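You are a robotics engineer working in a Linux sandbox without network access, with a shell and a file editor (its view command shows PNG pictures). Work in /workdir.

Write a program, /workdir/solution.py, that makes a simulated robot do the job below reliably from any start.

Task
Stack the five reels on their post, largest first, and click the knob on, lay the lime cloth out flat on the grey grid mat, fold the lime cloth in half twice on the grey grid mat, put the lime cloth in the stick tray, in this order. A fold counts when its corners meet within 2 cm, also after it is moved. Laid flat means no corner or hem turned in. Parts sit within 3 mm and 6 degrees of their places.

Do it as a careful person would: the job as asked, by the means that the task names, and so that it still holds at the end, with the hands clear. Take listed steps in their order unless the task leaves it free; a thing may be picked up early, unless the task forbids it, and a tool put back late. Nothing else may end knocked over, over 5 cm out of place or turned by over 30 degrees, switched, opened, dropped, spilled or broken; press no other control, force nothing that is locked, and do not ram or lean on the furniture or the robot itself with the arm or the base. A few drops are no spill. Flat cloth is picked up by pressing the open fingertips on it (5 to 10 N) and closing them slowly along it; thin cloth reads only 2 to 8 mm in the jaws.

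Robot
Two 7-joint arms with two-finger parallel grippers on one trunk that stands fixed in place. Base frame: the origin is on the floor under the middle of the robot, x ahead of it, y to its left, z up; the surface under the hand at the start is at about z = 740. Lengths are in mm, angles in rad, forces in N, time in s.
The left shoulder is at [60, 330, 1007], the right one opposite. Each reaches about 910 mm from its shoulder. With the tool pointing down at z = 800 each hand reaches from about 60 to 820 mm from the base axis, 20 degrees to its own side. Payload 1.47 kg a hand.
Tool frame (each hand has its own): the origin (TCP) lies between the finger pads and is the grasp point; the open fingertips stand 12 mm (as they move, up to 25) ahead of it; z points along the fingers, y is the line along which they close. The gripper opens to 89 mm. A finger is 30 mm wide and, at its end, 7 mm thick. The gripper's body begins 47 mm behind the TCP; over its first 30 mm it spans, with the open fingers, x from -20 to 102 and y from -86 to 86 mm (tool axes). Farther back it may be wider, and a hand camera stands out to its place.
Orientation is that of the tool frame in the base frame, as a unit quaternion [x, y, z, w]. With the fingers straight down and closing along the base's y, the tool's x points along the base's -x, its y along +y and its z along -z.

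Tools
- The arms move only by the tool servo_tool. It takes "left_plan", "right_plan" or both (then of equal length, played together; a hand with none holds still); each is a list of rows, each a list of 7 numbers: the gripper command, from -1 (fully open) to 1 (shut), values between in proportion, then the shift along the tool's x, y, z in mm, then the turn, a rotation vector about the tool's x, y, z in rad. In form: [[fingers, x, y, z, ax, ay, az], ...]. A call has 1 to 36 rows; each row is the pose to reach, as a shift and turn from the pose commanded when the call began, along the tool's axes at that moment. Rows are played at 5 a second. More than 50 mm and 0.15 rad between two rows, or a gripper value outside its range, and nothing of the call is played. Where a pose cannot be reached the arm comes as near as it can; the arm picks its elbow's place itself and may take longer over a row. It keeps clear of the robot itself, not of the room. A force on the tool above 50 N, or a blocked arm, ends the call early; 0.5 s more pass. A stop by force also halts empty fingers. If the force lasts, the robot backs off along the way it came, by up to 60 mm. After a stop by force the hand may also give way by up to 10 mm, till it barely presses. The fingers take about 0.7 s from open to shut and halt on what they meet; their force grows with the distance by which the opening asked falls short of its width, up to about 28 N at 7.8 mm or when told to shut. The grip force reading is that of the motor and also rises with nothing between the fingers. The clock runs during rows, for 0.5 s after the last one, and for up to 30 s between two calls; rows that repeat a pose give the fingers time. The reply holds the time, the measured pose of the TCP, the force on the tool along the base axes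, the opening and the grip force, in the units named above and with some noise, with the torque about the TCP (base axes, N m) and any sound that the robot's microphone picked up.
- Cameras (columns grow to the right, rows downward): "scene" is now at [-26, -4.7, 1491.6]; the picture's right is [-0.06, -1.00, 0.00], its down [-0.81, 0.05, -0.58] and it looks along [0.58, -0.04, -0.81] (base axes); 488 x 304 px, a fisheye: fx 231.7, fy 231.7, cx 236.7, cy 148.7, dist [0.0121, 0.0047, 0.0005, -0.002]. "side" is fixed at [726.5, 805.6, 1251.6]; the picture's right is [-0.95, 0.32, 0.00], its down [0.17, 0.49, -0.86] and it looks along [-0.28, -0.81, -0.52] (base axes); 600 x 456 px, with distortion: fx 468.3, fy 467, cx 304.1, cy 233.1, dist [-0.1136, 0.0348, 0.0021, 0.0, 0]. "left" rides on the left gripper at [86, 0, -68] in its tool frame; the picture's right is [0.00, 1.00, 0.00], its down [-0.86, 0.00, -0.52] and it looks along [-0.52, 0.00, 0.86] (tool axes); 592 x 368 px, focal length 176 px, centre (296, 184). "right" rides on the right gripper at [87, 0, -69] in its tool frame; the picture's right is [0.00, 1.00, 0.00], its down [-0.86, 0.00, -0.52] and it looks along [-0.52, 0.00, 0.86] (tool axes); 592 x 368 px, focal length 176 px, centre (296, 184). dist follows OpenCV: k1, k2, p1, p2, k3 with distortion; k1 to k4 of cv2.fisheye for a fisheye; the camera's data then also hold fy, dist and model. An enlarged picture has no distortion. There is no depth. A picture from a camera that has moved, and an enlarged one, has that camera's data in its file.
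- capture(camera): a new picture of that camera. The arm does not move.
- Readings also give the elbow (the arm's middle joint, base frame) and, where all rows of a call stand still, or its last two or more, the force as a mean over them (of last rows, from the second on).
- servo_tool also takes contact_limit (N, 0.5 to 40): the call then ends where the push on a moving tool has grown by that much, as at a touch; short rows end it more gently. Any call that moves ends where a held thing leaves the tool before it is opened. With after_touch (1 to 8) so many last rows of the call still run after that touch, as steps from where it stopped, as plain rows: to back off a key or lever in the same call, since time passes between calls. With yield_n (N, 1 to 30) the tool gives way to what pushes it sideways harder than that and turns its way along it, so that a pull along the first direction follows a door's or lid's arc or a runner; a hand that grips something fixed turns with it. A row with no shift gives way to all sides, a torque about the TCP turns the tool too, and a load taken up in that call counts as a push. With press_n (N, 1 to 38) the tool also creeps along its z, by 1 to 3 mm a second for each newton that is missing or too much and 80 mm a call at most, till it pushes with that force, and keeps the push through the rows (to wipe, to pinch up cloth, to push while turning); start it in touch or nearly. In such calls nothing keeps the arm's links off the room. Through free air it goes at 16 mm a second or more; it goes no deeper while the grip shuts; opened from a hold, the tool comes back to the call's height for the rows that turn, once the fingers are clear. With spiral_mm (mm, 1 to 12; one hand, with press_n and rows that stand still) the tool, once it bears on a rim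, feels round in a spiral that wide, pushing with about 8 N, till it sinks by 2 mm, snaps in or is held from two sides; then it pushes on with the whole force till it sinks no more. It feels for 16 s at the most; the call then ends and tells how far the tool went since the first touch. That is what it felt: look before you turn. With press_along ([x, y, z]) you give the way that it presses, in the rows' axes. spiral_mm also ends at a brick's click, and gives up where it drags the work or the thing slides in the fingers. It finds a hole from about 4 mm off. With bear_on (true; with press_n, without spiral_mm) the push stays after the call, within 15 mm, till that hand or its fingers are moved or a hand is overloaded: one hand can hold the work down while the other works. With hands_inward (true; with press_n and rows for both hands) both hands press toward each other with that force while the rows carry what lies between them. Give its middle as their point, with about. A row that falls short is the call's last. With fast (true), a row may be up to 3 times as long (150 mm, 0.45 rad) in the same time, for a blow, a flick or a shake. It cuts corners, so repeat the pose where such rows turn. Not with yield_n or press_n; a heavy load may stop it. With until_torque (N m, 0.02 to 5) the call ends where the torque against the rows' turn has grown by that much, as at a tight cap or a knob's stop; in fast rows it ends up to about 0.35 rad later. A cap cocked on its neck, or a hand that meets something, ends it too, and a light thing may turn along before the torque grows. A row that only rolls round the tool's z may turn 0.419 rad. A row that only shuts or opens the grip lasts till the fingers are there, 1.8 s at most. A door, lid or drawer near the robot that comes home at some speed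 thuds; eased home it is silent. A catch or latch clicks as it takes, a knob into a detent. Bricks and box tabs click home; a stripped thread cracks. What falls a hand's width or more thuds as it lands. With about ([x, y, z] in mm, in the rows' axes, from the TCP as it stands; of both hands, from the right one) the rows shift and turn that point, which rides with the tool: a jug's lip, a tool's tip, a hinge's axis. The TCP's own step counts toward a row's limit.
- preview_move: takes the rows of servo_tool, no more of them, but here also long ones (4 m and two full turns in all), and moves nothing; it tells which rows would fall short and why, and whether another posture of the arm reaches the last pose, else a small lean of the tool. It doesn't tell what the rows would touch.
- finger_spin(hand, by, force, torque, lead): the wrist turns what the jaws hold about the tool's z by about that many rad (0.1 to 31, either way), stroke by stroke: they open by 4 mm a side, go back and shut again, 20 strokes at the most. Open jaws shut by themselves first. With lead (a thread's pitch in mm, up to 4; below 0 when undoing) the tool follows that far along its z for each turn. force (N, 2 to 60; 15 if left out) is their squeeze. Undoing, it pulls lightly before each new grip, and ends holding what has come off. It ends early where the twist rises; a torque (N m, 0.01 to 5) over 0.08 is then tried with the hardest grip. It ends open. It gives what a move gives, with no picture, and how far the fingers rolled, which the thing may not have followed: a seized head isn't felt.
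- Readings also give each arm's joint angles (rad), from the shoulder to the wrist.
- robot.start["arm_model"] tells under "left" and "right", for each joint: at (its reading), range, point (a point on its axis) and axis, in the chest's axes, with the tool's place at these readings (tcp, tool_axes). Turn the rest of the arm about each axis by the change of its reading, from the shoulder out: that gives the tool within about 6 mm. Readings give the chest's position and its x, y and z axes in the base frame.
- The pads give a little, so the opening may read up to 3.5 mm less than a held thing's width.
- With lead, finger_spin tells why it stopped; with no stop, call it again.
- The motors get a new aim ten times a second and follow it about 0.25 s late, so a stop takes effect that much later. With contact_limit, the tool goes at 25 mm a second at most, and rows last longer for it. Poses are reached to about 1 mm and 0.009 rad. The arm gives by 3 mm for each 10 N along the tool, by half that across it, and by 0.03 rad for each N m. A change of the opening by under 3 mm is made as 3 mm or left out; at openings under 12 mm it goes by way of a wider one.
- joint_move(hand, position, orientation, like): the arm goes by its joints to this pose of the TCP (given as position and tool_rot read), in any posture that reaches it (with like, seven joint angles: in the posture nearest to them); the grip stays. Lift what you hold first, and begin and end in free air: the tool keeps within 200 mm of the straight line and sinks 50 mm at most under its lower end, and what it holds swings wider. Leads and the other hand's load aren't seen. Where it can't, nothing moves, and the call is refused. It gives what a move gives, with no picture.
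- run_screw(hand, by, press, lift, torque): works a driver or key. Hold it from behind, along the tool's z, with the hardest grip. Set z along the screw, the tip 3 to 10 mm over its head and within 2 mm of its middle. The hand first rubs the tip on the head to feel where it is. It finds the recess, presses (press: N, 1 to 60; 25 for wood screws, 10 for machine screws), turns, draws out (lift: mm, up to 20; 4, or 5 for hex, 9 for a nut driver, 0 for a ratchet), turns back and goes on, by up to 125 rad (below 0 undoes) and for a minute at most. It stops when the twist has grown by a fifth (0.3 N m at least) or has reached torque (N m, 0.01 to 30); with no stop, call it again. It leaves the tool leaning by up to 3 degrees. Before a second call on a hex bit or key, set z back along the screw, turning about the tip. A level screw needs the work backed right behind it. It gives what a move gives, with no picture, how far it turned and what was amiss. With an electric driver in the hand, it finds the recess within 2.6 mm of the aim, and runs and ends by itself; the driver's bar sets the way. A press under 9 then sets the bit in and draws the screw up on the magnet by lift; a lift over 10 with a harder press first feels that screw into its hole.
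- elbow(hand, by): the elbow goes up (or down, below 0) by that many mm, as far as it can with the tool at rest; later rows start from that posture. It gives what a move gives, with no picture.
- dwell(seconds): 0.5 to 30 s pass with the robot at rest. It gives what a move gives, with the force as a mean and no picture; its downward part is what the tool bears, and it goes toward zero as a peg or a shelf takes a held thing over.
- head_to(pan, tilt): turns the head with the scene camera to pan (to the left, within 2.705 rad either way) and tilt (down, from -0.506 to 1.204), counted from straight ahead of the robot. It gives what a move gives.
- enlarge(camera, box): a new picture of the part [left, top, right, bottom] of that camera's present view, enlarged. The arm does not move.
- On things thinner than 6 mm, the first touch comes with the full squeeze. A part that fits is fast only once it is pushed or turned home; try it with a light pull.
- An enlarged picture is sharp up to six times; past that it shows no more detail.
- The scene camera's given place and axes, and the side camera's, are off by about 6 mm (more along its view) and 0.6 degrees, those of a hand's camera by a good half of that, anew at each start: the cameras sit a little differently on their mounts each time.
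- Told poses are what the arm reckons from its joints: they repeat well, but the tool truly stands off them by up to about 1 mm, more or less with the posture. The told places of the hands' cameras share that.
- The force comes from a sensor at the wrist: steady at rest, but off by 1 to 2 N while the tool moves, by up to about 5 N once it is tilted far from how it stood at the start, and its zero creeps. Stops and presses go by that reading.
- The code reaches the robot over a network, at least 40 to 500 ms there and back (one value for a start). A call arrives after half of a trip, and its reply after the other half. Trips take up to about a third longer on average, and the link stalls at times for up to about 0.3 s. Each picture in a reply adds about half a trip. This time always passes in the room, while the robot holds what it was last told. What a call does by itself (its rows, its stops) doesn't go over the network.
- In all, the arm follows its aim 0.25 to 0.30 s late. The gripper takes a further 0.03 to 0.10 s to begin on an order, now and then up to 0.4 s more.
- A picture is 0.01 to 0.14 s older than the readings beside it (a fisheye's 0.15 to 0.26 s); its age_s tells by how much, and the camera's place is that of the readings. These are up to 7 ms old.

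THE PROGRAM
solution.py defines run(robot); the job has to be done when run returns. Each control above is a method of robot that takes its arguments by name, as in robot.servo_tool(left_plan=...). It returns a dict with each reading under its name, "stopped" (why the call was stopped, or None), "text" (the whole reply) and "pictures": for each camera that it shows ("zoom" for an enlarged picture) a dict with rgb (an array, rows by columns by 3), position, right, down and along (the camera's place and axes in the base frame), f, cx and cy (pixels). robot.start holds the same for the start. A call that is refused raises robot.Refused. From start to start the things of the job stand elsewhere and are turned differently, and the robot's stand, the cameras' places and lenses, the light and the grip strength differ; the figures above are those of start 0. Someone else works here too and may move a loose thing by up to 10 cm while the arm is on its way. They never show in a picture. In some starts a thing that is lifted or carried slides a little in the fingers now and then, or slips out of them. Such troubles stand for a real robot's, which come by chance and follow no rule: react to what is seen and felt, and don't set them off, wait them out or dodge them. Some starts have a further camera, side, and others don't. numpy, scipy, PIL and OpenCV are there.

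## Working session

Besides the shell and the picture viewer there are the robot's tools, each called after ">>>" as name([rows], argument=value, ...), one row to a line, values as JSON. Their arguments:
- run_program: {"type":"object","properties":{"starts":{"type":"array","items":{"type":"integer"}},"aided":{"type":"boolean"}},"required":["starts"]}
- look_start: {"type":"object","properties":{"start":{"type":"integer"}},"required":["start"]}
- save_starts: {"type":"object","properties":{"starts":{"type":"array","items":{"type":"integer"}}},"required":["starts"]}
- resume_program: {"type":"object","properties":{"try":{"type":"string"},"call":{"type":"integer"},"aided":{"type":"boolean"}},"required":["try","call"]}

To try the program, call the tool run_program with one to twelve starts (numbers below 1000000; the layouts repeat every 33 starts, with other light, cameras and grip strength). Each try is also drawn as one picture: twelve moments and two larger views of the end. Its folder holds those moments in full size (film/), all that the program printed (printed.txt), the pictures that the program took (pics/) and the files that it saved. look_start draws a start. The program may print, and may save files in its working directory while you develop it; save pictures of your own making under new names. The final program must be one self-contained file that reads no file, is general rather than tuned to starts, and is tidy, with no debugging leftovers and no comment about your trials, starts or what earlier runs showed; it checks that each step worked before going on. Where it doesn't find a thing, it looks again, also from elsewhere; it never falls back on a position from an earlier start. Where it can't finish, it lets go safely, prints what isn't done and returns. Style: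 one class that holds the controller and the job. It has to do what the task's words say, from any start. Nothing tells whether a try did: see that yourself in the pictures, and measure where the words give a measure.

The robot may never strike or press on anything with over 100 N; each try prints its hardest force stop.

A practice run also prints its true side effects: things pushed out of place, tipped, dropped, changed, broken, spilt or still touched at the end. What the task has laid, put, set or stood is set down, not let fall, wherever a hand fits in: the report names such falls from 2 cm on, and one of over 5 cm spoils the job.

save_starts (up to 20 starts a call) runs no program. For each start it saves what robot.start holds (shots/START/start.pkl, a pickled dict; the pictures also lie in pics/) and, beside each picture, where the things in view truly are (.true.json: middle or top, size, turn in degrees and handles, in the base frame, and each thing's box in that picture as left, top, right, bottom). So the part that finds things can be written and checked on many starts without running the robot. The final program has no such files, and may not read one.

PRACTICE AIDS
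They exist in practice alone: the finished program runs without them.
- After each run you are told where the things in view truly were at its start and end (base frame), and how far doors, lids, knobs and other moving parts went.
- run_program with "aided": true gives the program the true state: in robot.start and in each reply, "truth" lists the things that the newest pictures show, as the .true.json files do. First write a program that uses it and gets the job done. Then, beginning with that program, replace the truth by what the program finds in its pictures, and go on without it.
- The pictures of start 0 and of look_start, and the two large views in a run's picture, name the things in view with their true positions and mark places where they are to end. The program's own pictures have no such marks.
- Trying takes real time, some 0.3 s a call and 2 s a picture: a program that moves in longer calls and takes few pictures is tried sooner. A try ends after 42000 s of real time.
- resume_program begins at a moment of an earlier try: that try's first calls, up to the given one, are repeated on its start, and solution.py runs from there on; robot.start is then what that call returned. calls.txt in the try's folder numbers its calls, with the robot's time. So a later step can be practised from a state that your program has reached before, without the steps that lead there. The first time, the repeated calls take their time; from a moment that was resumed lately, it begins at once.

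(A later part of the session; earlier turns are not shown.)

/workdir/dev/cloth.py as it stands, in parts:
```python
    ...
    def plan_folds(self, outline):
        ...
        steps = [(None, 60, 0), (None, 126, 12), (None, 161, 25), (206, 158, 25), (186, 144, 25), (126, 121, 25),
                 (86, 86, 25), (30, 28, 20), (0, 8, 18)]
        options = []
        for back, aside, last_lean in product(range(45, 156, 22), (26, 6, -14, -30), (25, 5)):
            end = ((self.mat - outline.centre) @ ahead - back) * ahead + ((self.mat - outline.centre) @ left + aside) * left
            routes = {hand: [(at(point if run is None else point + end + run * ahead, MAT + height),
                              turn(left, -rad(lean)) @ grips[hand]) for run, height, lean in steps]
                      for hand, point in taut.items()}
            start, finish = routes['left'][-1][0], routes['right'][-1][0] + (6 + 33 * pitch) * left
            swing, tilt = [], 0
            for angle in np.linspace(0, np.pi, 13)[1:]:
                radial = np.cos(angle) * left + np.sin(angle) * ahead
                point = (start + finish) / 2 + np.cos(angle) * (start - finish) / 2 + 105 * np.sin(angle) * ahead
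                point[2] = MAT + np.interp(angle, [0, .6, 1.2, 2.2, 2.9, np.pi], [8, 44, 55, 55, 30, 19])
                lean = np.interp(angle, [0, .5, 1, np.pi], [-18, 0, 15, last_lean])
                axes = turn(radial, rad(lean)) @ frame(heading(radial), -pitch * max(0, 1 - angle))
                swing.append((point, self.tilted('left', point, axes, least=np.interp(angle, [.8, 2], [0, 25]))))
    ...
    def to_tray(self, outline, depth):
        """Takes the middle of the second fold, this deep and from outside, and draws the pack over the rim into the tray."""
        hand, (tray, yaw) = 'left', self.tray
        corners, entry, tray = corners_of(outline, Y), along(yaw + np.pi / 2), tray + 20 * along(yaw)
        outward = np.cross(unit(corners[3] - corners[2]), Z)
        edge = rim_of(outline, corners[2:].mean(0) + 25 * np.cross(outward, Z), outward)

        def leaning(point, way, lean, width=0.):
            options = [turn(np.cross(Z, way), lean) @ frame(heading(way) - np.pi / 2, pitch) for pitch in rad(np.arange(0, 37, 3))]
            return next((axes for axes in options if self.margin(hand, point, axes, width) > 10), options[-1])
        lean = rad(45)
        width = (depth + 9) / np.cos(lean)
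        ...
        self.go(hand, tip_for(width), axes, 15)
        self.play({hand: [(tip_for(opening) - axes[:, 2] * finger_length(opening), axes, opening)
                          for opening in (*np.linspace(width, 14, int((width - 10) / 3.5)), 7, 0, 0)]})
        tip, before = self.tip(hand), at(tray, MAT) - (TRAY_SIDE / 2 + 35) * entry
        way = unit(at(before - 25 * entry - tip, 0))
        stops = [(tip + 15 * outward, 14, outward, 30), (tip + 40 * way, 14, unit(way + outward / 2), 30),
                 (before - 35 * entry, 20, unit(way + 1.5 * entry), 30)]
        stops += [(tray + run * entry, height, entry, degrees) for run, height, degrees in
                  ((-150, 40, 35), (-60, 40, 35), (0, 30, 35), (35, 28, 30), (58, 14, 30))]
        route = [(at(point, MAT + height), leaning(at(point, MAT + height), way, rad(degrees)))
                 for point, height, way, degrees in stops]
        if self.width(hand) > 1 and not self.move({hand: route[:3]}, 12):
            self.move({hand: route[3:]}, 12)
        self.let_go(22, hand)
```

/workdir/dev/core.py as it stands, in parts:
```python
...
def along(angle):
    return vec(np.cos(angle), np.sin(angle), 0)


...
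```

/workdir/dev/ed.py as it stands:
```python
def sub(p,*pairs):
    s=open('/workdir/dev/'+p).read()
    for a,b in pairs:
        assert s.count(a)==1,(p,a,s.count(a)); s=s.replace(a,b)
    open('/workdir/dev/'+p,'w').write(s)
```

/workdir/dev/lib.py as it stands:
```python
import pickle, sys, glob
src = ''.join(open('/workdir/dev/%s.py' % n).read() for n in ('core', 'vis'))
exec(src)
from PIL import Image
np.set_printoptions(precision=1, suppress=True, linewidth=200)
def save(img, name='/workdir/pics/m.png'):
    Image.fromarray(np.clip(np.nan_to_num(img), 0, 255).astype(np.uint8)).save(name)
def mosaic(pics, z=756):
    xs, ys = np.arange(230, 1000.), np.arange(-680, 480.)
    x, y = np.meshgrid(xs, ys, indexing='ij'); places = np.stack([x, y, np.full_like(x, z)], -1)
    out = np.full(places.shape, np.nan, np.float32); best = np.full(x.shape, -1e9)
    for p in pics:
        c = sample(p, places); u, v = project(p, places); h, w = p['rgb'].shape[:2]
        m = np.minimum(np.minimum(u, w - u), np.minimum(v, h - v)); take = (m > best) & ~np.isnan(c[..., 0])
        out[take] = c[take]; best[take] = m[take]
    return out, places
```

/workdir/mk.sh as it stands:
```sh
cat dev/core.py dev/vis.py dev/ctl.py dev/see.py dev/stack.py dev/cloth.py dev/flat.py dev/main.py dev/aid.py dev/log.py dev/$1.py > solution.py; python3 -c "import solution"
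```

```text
truly, parts that move: brown shipping carton back bottom flap turns from 90 (shut) to 0 (open) degrees: 0 at the start, 0 to 0 on the way, 0 at the end; brown shipping carton right bottom flap turns from 90 (shut) to 0 (open) degrees: -0 at the start, -0 to -0 on the way, -0 at the end; brown shipping carton front bottom flap turns from 90 (shut) to 0 (open) degrees: 0 at the start, 0 to 0 on the way, 0 at the end; brown shipping carton left bottom flap turns from 90 (shut) to 0 (open) degrees: 0 at the start, 0 to 0 on the way, 0 at the end; brown shipping carton right top flap turns from 90 (shut) to 0 (open) degrees: -0 at the start, -0 to -0 on the way, -0 at the end
  stop: servo_tool stopped in row 3 (left hand): the held thing left the tool; the commanded pose i
ora l-48/30 r168 0.86 LOST orange reel
p14 snap 857.4 f0; lay at call 216
cloth 299 [304 300 302 303] yaw 8 [ 3 21] open 1.00 top 745 gap 433 
cloth 298 [303 301 300 302] yaw 0 [-14  20] open 1.00 top 745 gap 433 
hem -1.5; F1 [[-5, 186], [-9, 181], [-2, -117], [-2, -119]]
pack 151 [161 148 150 154] yaw -3 [-77 -47] open 0.26 top 770 gap 11 [[-5, -8], [-9, -7], [-1, -3]]
stowed 150 [154 147 151 151] yaw 3 [-4 -6] open 0.27 top 764 gap 9 [[2, -5], [-6, -6], [0, -1]]

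start 226: the program ran to its end; ended at 457 s after 305 calls; force stops 0; side effects: none; picture: runs/098_start226/film.png
truly, at the start (base frame, mm): ribbon post middle [381.0, -201.0, 794.0], turned -102.0 degrees; purple satin reel middle [841.0, -571.0, 748.0], turned 166.0 degrees; orange satin reel middle [320.0, -40.0, 748.0], turned -173.0 degrees; red satin reel middle [899.0, -433.0, 748.0], turned -151.0 degrees; teal satin reel middle [495.0, 13.0, 748.0], turned -178.0 degrees; pink satin reel middle [768.0, -547.0, 748.0], turned 93.0 degrees; post knob middle [696.0, -520.0, 750.0], turned 30.0 degrees; lime cloth middle [671.0, -199.0, 742.0], its own corners [[488.0, -74.0, 743.0], [545.0, -371.0, 743.0], [844.0, -319.0, 741.0], [786.0, -23.0, 743.0]], 100% lying open; grey grid mat top [635.0, -255.0, 742.0], turned 90.0 degrees; stick tray top [665.0, 82.0, 744.0], turned -85.0 degrees; stick tray middle [665.0, 82.0, 752.0], turned -85.0 degrees
truly, at the end (base frame, mm): ribbon post middle [382.0, -201.0, 794.0], turned -102.0 degrees; purple satin reel middle [383.0, -201.0, 764.0], turned -116.0 degrees; orange satin reel middle [383.0, -201.0, 780.0], turned 173.0 degrees; red satin reel middle [383.0, -201.0, 796.0], turned -81.0 degrees; teal satin reel middle [383.0, -201.0, 812.0], turned -155.0 degrees; pink satin reel middle [382.0, -201.0, 828.0], turned 174.0 degrees; post knob middle [382.0, -201.0, 847.0], turned 113.0 degrees; lime cloth middle [664.0, 77.0, 747.0], its own corners [[750.0, 21.0, 748.0], [751.0, 21.0, 745.0], [752.0, 18.0, 746.0], [740.0, 21.0, 747.0]], 28% lying open; grey grid mat top [635.0, -255.0, 742.0], turned 90.0 degrees; stick tray top [665.0, 82.0, 744.0], turned -85.0 degrees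; brown shipping carton back bottom flap middle [408.0, 620.0, 752.0], turned to 0.0 degrees (shut 90.0, open 0.0); brown shipping carton right bottom flap middle [412.0, 585.0, 745.0], turned to -0.0 degrees (shut 90.0, open 0.0); brown shipping carton front bottom flap middle [408.0, 790.0, 742.0], turned to 0.0 degrees (shut 90.0, open 0.0); brown shipping carton left bottom flap middle [412.0, 825.0, 749.0], turned to 0.0 degrees (shut 90.0, open 0.0); brown shipping carton back wall middle [502.0, 620.0, 752.0], turned to 178.0 degrees (shut 90.0, open 0.0)
truly, parts that move: brown shipping carton back bottom flap turns from 90 (shut) to 0 (open) degrees: 0 at the start, 0 to 0 on the way, 0 at the end; brown shipping carton right bottom flap turns from 90 (shut) to 0 (open) degrees: -0 at the start, -0 to -0 on the way, -0 at the end; brown shipping carton back wall turns from 90 (shut) to 0 (open) degrees: 178 at the start, 178 to 178 on the way, 178 at the end; brown shipping carton front bottom flap turns from 90 (shut) to 0 (open) degrees: 0 at the start, 0 to 0 on the way, 0 at the end; brown shipping carton left bottom flap turns from 90 (shut) to 0 (open) degrees: 0 at the start, 0 to 0 on the way, 0 at the end; brown shipping carton right wall turns from 90 (shut) to 0 (open) degrees: 2 at the start, 2 to 2 on the way, 2 at the end; brown shipping carton right top flap turns from 90 (shut) to 0 (open) degrees: -0 at the start, -0 to -0 on the way, -0 at the end
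tray 0.47 [665.  83.]
  stop: servo_tool stopped in row 4 (left hand): the held thing left the tool; the commanded pose i
ora l-56/30 r92 0.87 ora l-51/30 r71 0.86 LOST orange reel
p14 None 858.5 f2; p27 snap 857.5 f0; lay at call 228
cloth 298 [301 300 301 301] yaw 10 [35 56] open 1.00 top 744 gap 432 
cloth 297 [302 301 300 301] yaw 0 [-14  19] open 1.00 top 745 gap 432 
hem 2.0; F1 [[-27, 183], [-30, 178], [-27, -120], [-25, -122]]
pack 152 [164 147 152 153] yaw -1 [-102  -50] open 0.28 top 771 gap 10 [[1, -6], [-8, -3], [1, -4]]
stowed 151 [144 154 148 151] yaw 12 [-2 -8] open 0.28 top 764 gap 12 [[-1, 0], [-11, 0], [1, -3]]

start 200: the program ran to its end; ended at 425 s after 265 calls; force stops 0; side effects: none; picture: runs/098_start200/film.png
truly, at the start (base frame, mm): ribbon post middle [384.0, -170.0, 794.0], turned -32.0 degrees; purple satin reel middle [307.0, -349.0, 748.0], turned 108.0 degrees; orange satin reel middle [490.0, 60.0, 748.0], turned -114.0 degrees; red satin reel middle [589.0, -554.0, 748.0], turned -48.0 degrees; teal satin reel middle [443.0, 199.0, 748.0], turned 90.0 degrees; pink satin reel middle [457.0, -470.0, 748.0], turned -68.0 degrees; post knob middle [522.0, -535.0, 750.0], turned -54.0 degrees; lime cloth middle [649.0, -202.0, 742.0], its own corners [[432.0, -159.0, 743.0], [601.0, -410.0, 741.0], [856.0, -245.0, 741.0], [687.0, 5.0, 744.0]], 100% lying open; grey grid mat top [635.0, -205.0, 742.0], turned 90.0 degrees; stick tray top [724.0, 145.0, 744.0], turned -87.0 degrees
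truly, at the end (base frame, mm): ribbon post middle [385.0, -170.0, 794.0], turned -32.0 degrees; purple satin reel middle [385.0, -170.0, 764.0], turned 121.0 degrees; orange satin reel middle [385.0, -170.0, 780.0], turned -111.0 degrees; red satin reel middle [385.0, -170.0, 796.0], turned 20.0 degrees; teal satin reel middle [385.0, -170.0, 812.0], turned 102.0 degrees; pink satin reel middle [385.0, -169.0, 828.0], turned 92.0 degrees; post knob middle [385.0, -170.0, 847.0], turned 42.0 degrees; lime cloth middle [724.0, 142.0, 748.0], its own corners [[807.0, 81.0, 748.0], [807.0, 81.0, 745.0], [810.0, 79.0, 746.0], [794.0, 80.0, 747.0]], 28% lying open; grey grid mat top [635.0, -205.0, 742.0], turned 90.0 degrees; stick tray top [724.0, 145.0, 744.0], turned -87.0 degrees; brown shipping carton back bottom flap middle [408.0, 670.0, 752.0], turned to 0.0 degrees (shut 90.0, open 0.0); brown shipping carton right bottom flap middle [412.0, 635.0, 745.0], turned to -0.0 degrees (shut 90.0, open 0.0); brown shipping carton back wall middle [502.0, 670.0, 752.0], turned to 178.0 degrees (shut 90.0, open 0.0); brown shipping carton front bottom flap middle [408.0, 840.0, 742.0], turned to 0.0 degrees (shut 90.0, open 0.0)
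truly, parts that move: brown shipping carton back bottom flap turns from 90 (shut) to 0 (open) degrees: 0 at the start, 0 to 0 on the way, 0 at the end; brown shipping carton right bottom flap turns from 90 (shut) to 0 (open) degrees: -0 at the start, -0 to -0 on the way, -0 at the end; brown shipping carton back wall turns from 90 (shut) to 0 (open) degrees: 178 at the start, 178 to 178 on the way, 178 at the end; brown shipping carton front bottom flap turns from 90 (shut) to 0 (open) degrees: 0 at the start, 0 to 0 on the way, 0 at the end; brown shipping carton left bottom flap turns from 90 (shut) to 0 (open) degrees: 0 at the start, 0 to 0 on the way, 0 at the end; brown shipping carton right wall turns from 90 (shut) to 0 (open) degrees: 2 at the start, 2 to 2 on the way, 2 at the end; brown shipping carton right top flap turns from 90 (shut) to 0 (open) degrees: -0 at the start, -0 to -0 on the way, -0 at the end
p14 None 858.1 f1; p27 snap 857.1 f-0; lay at call 189
cloth 299 [306 302 302 302] yaw 33 [13  2] open 1.00 top 744 gap 433 
REFUSED left [ 590. -101.  918.]
cloth 298 [303 301 302 302] yaw 0 [-15  19] open 1.00 top 745 gap 431 
hem 0.5; F1 [[-7, 182], [-11, 178], [-3, -122], [0, -124]]
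pack 154 [164 153 151 152] yaw 0 [-79 -51] open 0.27 top 771 gap 12 [[1, -3], [-9, -2], [3, -3]]
stowed 153 [152 159 149 145] yaw 8 [-3 -6] open 0.28 top 764 gap 16 [[0, 0], [-13, -1], [3, -2]]

start 170: the program ran to its end; ended at 516 s after 263 calls; force stops 0; side effects: none; picture: runs/098_start170/film.png
truly, at the start (base frame, mm): ribbon post middle [408.0, 219.0, 794.0], turned 77.0 degrees; purple satin reel middle [378.0, -79.0, 748.0], turned 126.0 degrees; orange satin reel middle [379.0, 120.0, 748.0], turned 167.0 degrees; red satin reel middle [580.0, -289.0, 748.0], turned 105.0 degrees; teal satin reel middle [470.0, 330.0, 748.0], turned 160.0 degrees; pink satin reel middle [663.0, -311.0, 748.0], turned -3.0 degrees; post knob middle [464.0, -327.0, 750.0], turned -172.0 degrees; lime cloth middle [646.0, -69.0, 742.0], its own corners [[439.0, 11.0, 743.0], [563.0, -265.0, 741.0], [842.0, -146.0, 742.0], [719.0, 129.0, 745.0]], 100% lying open; grey grid mat top [635.0, -55.0, 742.0], turned 90.0 degrees; stick tray top [662.0, 279.0, 744.0], turned -95.0 degrees; stick tray middle [662.0, 279.0, 752.0], turned -95.0 degrees
truly, at the end (base frame, mm): ribbon post middle [410.0, 220.0, 794.0], turned 77.0 degrees; purple satin reel middle [410.0, 220.0, 764.0], turned -159.0 degrees; orange satin reel middle [410.0, 220.0, 780.0], turned 170.0 degrees; red satin reel middle [410.0, 220.0, 796.0], turned 159.0 degrees; teal satin reel middle [410.0, 220.0, 812.0], turned -171.0 degrees; pink satin reel middle [410.0, 220.0, 828.0], turned 54.0 degrees; post knob middle [410.0, 220.0, 847.0], turned -109.0 degrees; lime cloth middle [678.0, 260.0, 748.0], its own corners [[762.0, 208.0, 767.0], [761.0, 209.0,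 749.0], [761.0, 206.0, 754.0], [759.0, 204.0, 754.0]], 27% lying open; grey grid mat top [635.0, -55.0, 742.0], turned 90.0 degrees; stick tray top [662.0, 279.0, 744.0], turned -95.0 degrees; brown shipping carton right bottom flap middle [412.0, 785.0, 745.0], turned to -0.0 degrees (shut 90.0, open 0.0); red tape gun middle [466.0, 594.0, 769.0], turned 10.0 degrees; brown shipping carton back bottom flap middle [408.0, 820.0, 752.0], turned to 0.0 degrees (shut 90.0, open 0.0)
truly, parts that move: brown shipping carton right bottom flap turns from 90 (shut) to 0 (open) degrees: -0 at the start, -0 to -0 on the way, -0 at the end; brown shipping carton back bottom flap turns from 90 (shut) to 0 (open) degrees: 0 at the start, 0 to 0 on the way, 0 at the end; brown shipping carton right top flap turns from 90 (shut) to 0 (open) degrees: -0 at the start, -0 to -0 on the way, -0 at the end
p14 None 858.2 f2; p27 snap 857.3 f0; lay at call 188
cloth 299 [305 300 302 302] yaw 23 [ 11 -14] open 1.00 top 745 gap 433 
cloth 299 [303 300 302 303] yaw 1 [-16  19] open 1.00 top 745 gap 431 
hem -1.5; F1 [[79, 186], [76, 181], [88, -117], [88, -119]]
pack 151 [166 147 154 153] yaw 0 [ 13 -47] open 0.27 top 769 gap 9 [[3, -8], [-4, -4], [0, -3]]
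stowed 150 [156 146 155 152] yaw 12 [ 13 -19] open 0.27 top 775 gap 18 [[1, -1], [-2, -5], [0, -3]]

start 175: the program ran to its end; ended at 499 s after 267 calls; force stops 0; side effects: none; picture: runs/098_start175/film.png
truly, at the start (base frame, mm): ribbon post middle [490.0, 196.0, 794.0], turned -90.0 degrees; purple satin reel middle [881.0, -187.0, 748.0], turned -14.0 degrees; orange satin reel middle [434.0, 331.0, 748.0], turned 137.0 degrees; red satin reel middle [532.0, -321.0, 748.0], turned -98.0 degrees; teal satin reel middle [381.0, 236.0, 748.0], turned -52.0 degrees; pink satin reel middle [328.0, -296.0, 748.0], turned 3.0 degrees; post knob middle [612.0, -310.0, 750.0], turned 136.0 degrees; lime cloth middle [673.0, -8.0, 742.0], its own corners [[465.0, 67.0, 743.0], [594.0, -199.0, 743.0], [870.0, -81.0, 741.0], [741.0, 178.0, 762.0]], 100% lying open; grey grid mat top [635.0, -55.0, 742.0], turned 90.0 degrees; stick tray top [695.0, 291.0, 744.0], turned -86.0 degrees
truly, at the end (base frame, mm): ribbon post middle [491.0, 195.0, 794.0], turned -89.0 degrees; purple satin reel middle [490.0, 195.0, 764.0], turned 26.0 degrees; orange satin reel middle [491.0, 195.0, 780.0], turned 128.0 degrees; red satin reel middle [491.0, 195.0, 796.0], turned -48.0 degrees; teal satin reel middle [491.0, 195.0, 812.0], turned -61.0 degrees; pink satin reel middle [491.0, 195.0, 828.0], turned 53.0 degrees; post knob middle [491.0, 195.0, 847.0], turned 174.0 degrees; lime cloth middle [697.0, 283.0, 747.0], its own corners [[788.0, 227.0, 747.0], [778.0, 231.0, 745.0], [782.0, 227.0, 746.0], [775.0, 224.0, 746.0]], 27% lying open; grey grid mat top [635.0, -55.0, 742.0], turned 90.0 degrees; stick tray top [695.0, 291.0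, 744.0], turned -86.0 degrees; brown shipping carton right bottom flap middle [412.0, 785.0, 745.0], turned to -0.0 degrees (shut 90.0, open 0.0); red tape gun middle [466.0, 594.0, 769.0], turned 10.0 degrees; brown shipping carton back bottom flap middle [408.0, 820.0, 752.0], turned to 0.0 degrees (shut 90.0, open 0.0)
truly, parts that move: brown shipping carton right bottom flap turns from 90 (shut) to 0 (open) degrees: -0 at the start, -0 to -0 on the way, -0 at the end; brown shipping carton back bottom flap turns from 90 (shut) to 0 (open) degrees: 0 at the start, 0 to 0 on the way, 0 at the end; brown shipping carton right top flap turns from 90 (shut) to 0 (open) degrees: -0 at the start, -0 to -0 on the way, -0 at the end; brown shipping carton back top flap turns from 90 (shut) to 0 (open) degrees: 0 at the start, 0 to 0 on the way, 0 at the end
p14 snap 857.7 f-0; lay at call 190
cloth 297 [309 294 297 298] yaw 24 [38 47] open 1.00 top 762 gap 431 
cloth 297 [303 293 298 300] yaw 1 [-15  18] open 1.00 top 746 gap 429 
hem -1.0; F1 [[80, 187], [76, 183], [87, -111], [89, -118]]
pack 152 [164 145 154 153] yaw -1 [ 11 -48] open 0.26 top 770 gap 15 [[2, -15], [-4, -9], [2, -7]]
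stowed 149 [151 146 153 148] yaw 13 [ 2 -8] open 0.27 top 769 gap 13 [[10, -4], [-3, -7], [4, -4]]

start 178: the program ran to its end; ended at 425 s after 266 calls; force stops 0; side effects: none; picture: runs/098_start178/film.png
truly, at the start (base frame, mm): ribbon post middle [399.0, -134.0, 794.0], turned -28.0 degrees; purple satin reel middle [419.0, -249.0, 748.0], turned -174.0 degrees; orange satin reel middle [417.0, 132.0, 748.0], turned -85.0 degrees; red satin reel middle [515.0, -453.0, 748.0], turned 55.0 degrees; teal satin reel middle [464.0, 47.0, 748.0], turned -145.0 degrees; pink satin reel middle [789.0, -433.0, 748.0], turned -119.0 degrees; post knob middle [406.0, -320.0, 750.0], turned -99.0 degrees; lime cloth middle [667.0, -174.0, 742.0], its own corners [[491.0, -39.0, 743.0], [532.0, -339.0, 743.0], [833.0, -303.0, 743.0], [792.0, -4.0, 745.0]], 100% lying open; grey grid mat top [685.0, -155.0, 742.0], turned 90.0 degrees; stick tray top [713.0, 173.0, 744.0], turned -92.0 degrees
truly, at the end (base frame, mm): ribbon post middle [399.0, -133.0, 794.0], turned -28.0 degrees; purple satin reel middle [399.0, -134.0, 764.0], turned 155.0 degrees; orange satin reel middle [399.0, -134.0, 780.0], turned -87.0 degrees; red satin reel middle [400.0, -134.0, 796.0], turned 119.0 degrees; teal satin reel middle [400.0, -134.0, 812.0], turned -139.0 degrees; pink satin reel middle [400.0, -134.0, 828.0], turned -61.0 degrees; post knob middle [399.0, -133.0, 847.0], turned -81.0 degrees; lime cloth middle [729.0, 157.0, 748.0], its own corners [[819.0, 112.0, 768.0], [816.0, 113.0, 750.0], [816.0, 111.0, 756.0], [813.0, 107.0, 755.0]], 27% lying open; grey grid mat top [685.0, -155.0, 742.0], turned 90.0 degrees; stick tray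 top [713.0, 173.0, 744.0], turned -92.0 degrees; brown shipping carton back bottom flap middle [458.0, 720.0, 752.0], turned to 0.0 degrees (shut 90.0, open 0.0); brown shipping carton right bottom flap middle [462.0, 685.0, 745.0], turned to -0.0 degrees (shut 90.0, open 0.0)
truly, parts that move: brown shipping carton back bottom flap turns from 90 (shut) to 0 (open) degrees: 0 at the start, 0 to 0 on the way, 0 at the end; brown shipping carton right bottom flap turns from 90 (shut) to 0 (open) degrees: -0 at the start, -0 to -0 on the way, -0 at the end; brown shipping carton right top flap turns from 90 (shut) to 0 (open) degrees: -0 at the start, -0 to -0 on the way, -0 at the end
p14 None 858.4 f2; p27 snap 857.1 f1; lay at call 191
cloth 299 [304 302 302 302] yaw 7 [-18 -19] open 1.00 top 745 gap 432 
cloth 298 [303 301 300 302] yaw -0 [-14  17] open 1.00 top 745 gap 433 
hem 1.1; F1 [[-4, 186], [-8, 181], [-2, -117], [-1, -120]]
pack 152 [164 145 153 153] yaw -2 [-76 -51] open 0.27 top 770 gap 11 [[2, -11], [-7, -7], [1, -4]]
stowed 149 [156 137 152 152] yaw 17 [ 14 -16] open 0.27 top 774 gap 18 [[3, -1], [-3, -6], [0, -2]]
```

```bash
cd /workdir; python3 dev/packs.py 098; tail -32 runs/098_start253/calls.txt | tr '\n' ';'; tail -32 runs/098_start175/calls.txt | tr '\n' ';'
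```

```text
279 472.6 s servo_tool;280 474.2 s servo_tool;281 476.0 s servo_tool;282 478.9 s joint_move;283 479.2 s capture;284 487.4 s servo_tool;285 488.6 s servo_tool;286 490.4 s servo_tool;287 492.0 s servo_tool;288 493.6 s servo_tool;289 497.1 s joint_move;290 499.6 s joint_move;291 500.9 s servo_tool;292 501.2 s enlarge;293 502.8 s servo_tool;294 505.2 s joint_move;295 507.9 s joint_move;296 508.2 s enlarge;297 510.4 s joint_move;298 512.4 s servo_tool;299 513.6 s servo_tool;300 515.3 s servo_tool;301 518.5 s servo_tool;302 523.9 s servo_tool;303 529.7 s servo_tool;304 531.1 s servo_tool;305 532.8 s servo_tool;306 534.6 s servo_tool;307 536.4 s joint_move;308 536.7 s enlarge;309 537.3 s enlarge;310 540.4 s joint_move;236 428.1 s servo_tool;237 429.8 s servo_tool;238 431.7 s servo_tool;239 435.0 s joint_move;240 435.3 s capture;241 443.6 s servo_tool;242 444.8 s servo_tool;243 446.7 s servo_tool;244 448.3 s servo_tool;245 450.4 s servo_tool;246 454.2 s joint_move;247 457.1 s joint_move;248 458.4 s servo_tool;249 458.7 s enlarge;250 460.2 s servo_tool;251 463.1 s joint_move;252 466.4 s joint_move;253 466.7 s enlarge;254 469.1 s joint_move;255 471.7 s servo_tool;256 473.2 s servo_tool;257 475.0 s servo_tool;258 478.3 s servo_tool;259 482.5 s servo_tool;260 488.1 s servo_tool;261 489.4 s servo_tool;262 491.3 s servo_tool;263 493.1 s servo_tool;264 494.9 s joint_move;265 495.2 s enlarge;266 495.8 s enlarge;267 498.8 s joint_move;Traceback (most recent call last):
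  File "/workdir/dev/packs.py", line 15, in <module>
    T+=[tile(fs[-3],746,label=d[-3:])[0],tile(fs[-1],748)[0]]
        ~~~~^^^^^^^^^^^^^^^^^^^^^^^^^
  File "/workdir/dev/packs.py", line 8, in tile
    o=outline_of(*top_view([p],c,300)); col,_=top_view([p],o.centre,half,sc)
                                                           ^^^^^^^^
AttributeError: 'NoneType' object has no attribute 'centre'
```

View /workdir/pics/m.png

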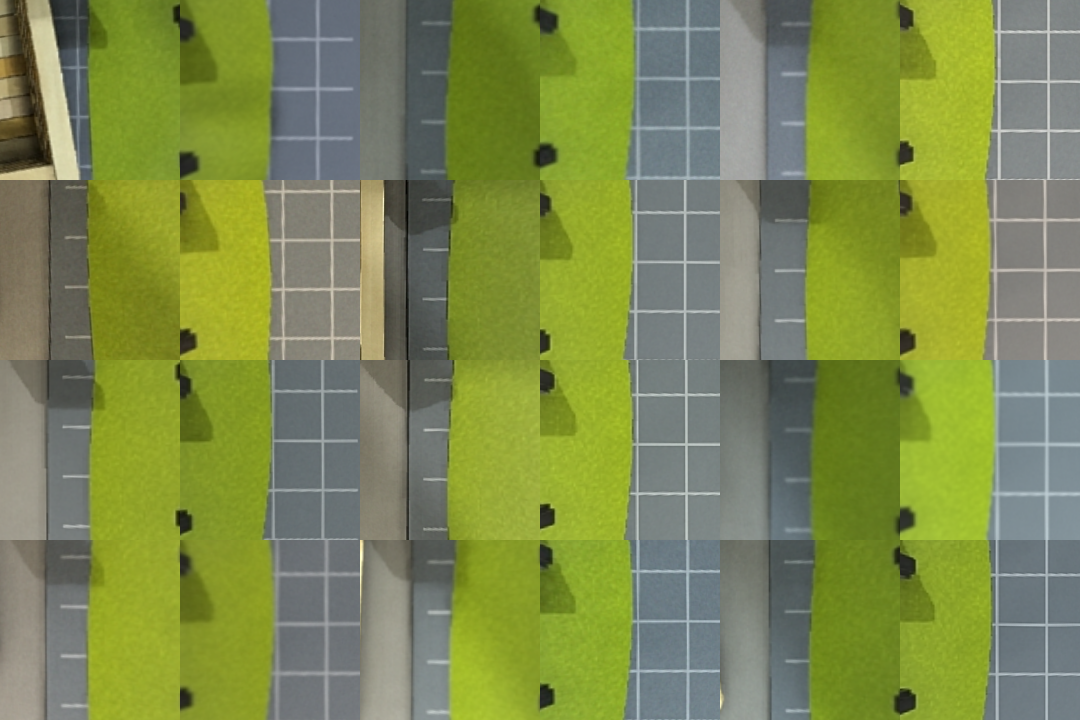

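View /workdir/pics/m2.png

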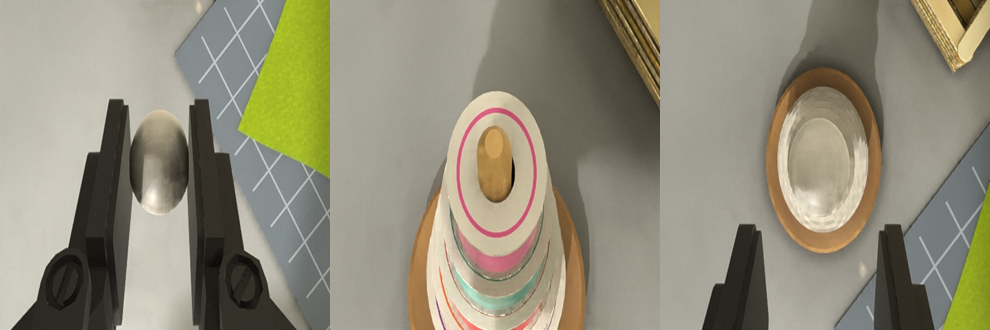

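```bash
cd /workdir && sed -i 's/tile(fs\[-3\],746/tile(fs[-4],746/' dev/packs.py && python3 dev/packs.py 098 && python3 -c "
from PIL import Image
a,b=Image.open('pics/m.png'),Image.open('pics/m2.png'); c=Image.new('RGB',(a.width,a.height*2)); c.paste(a,(0,0)); c.paste(b,(0,a.height)); c.resize((int(c.width*.75),int(c.height*.75))).save('pics/m.png')"
```

```text
(no output)
```

View /workdir/pics/m.png

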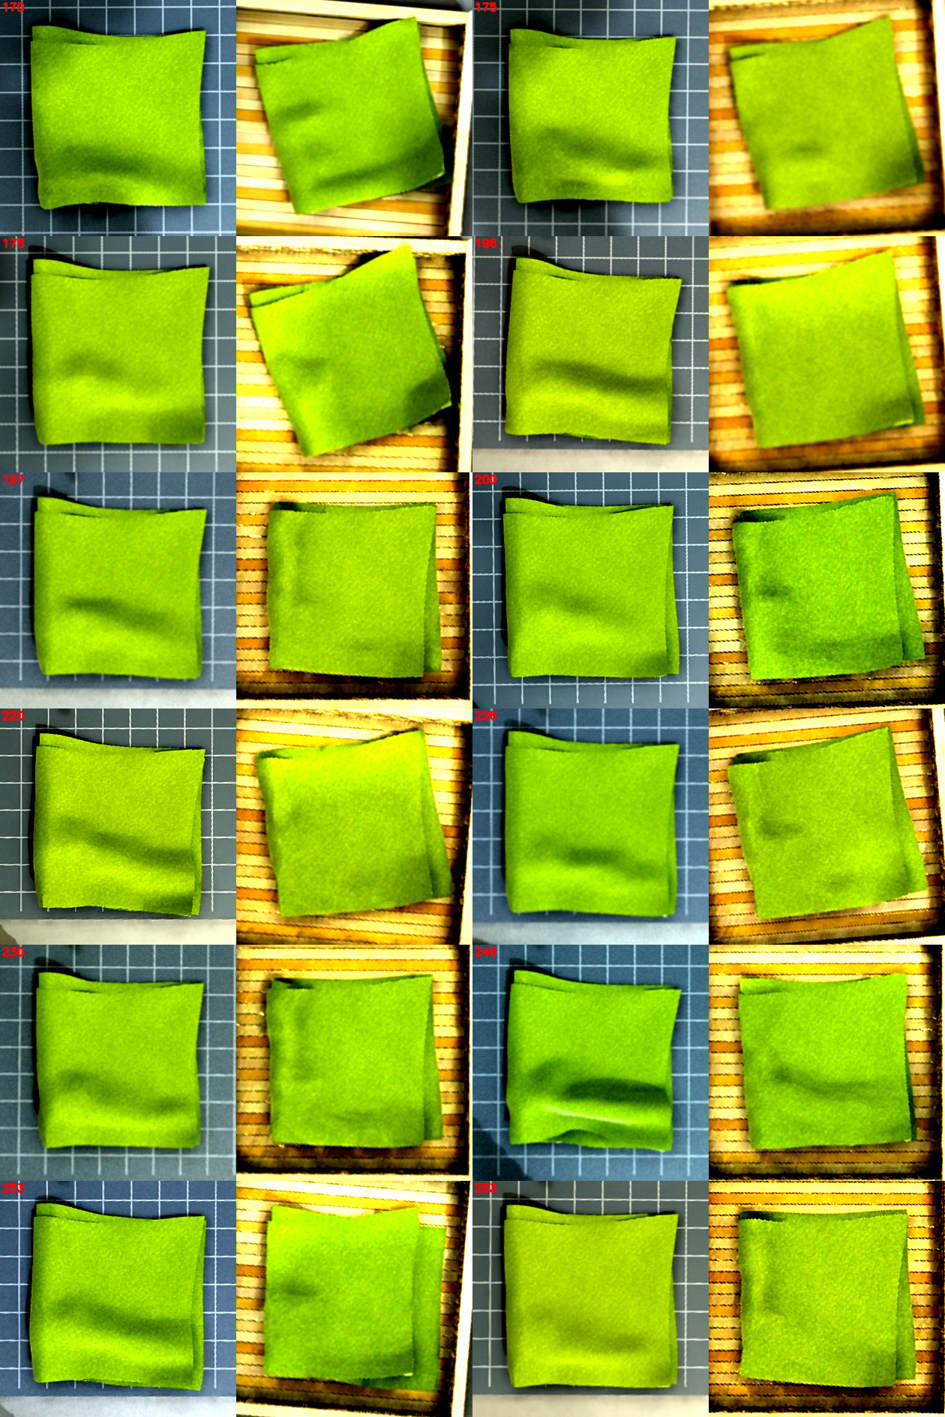

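```bash
cd /workdir && python3 - <<'E'
import sys; sys.path.insert(0,'dev')
from ed import sub
sub('cloth.py',('(6 + 33 * pitch)','(4 + 20 * pitch)'),('tray + 20 * along(yaw)','tray + 11 * along(yaw)'),('(35, 28, 30), (58, 14, 30)','(38, 28, 30), (63, 14, 30)'))
E
sh mk.sh e43
```

```text
(no output)
```

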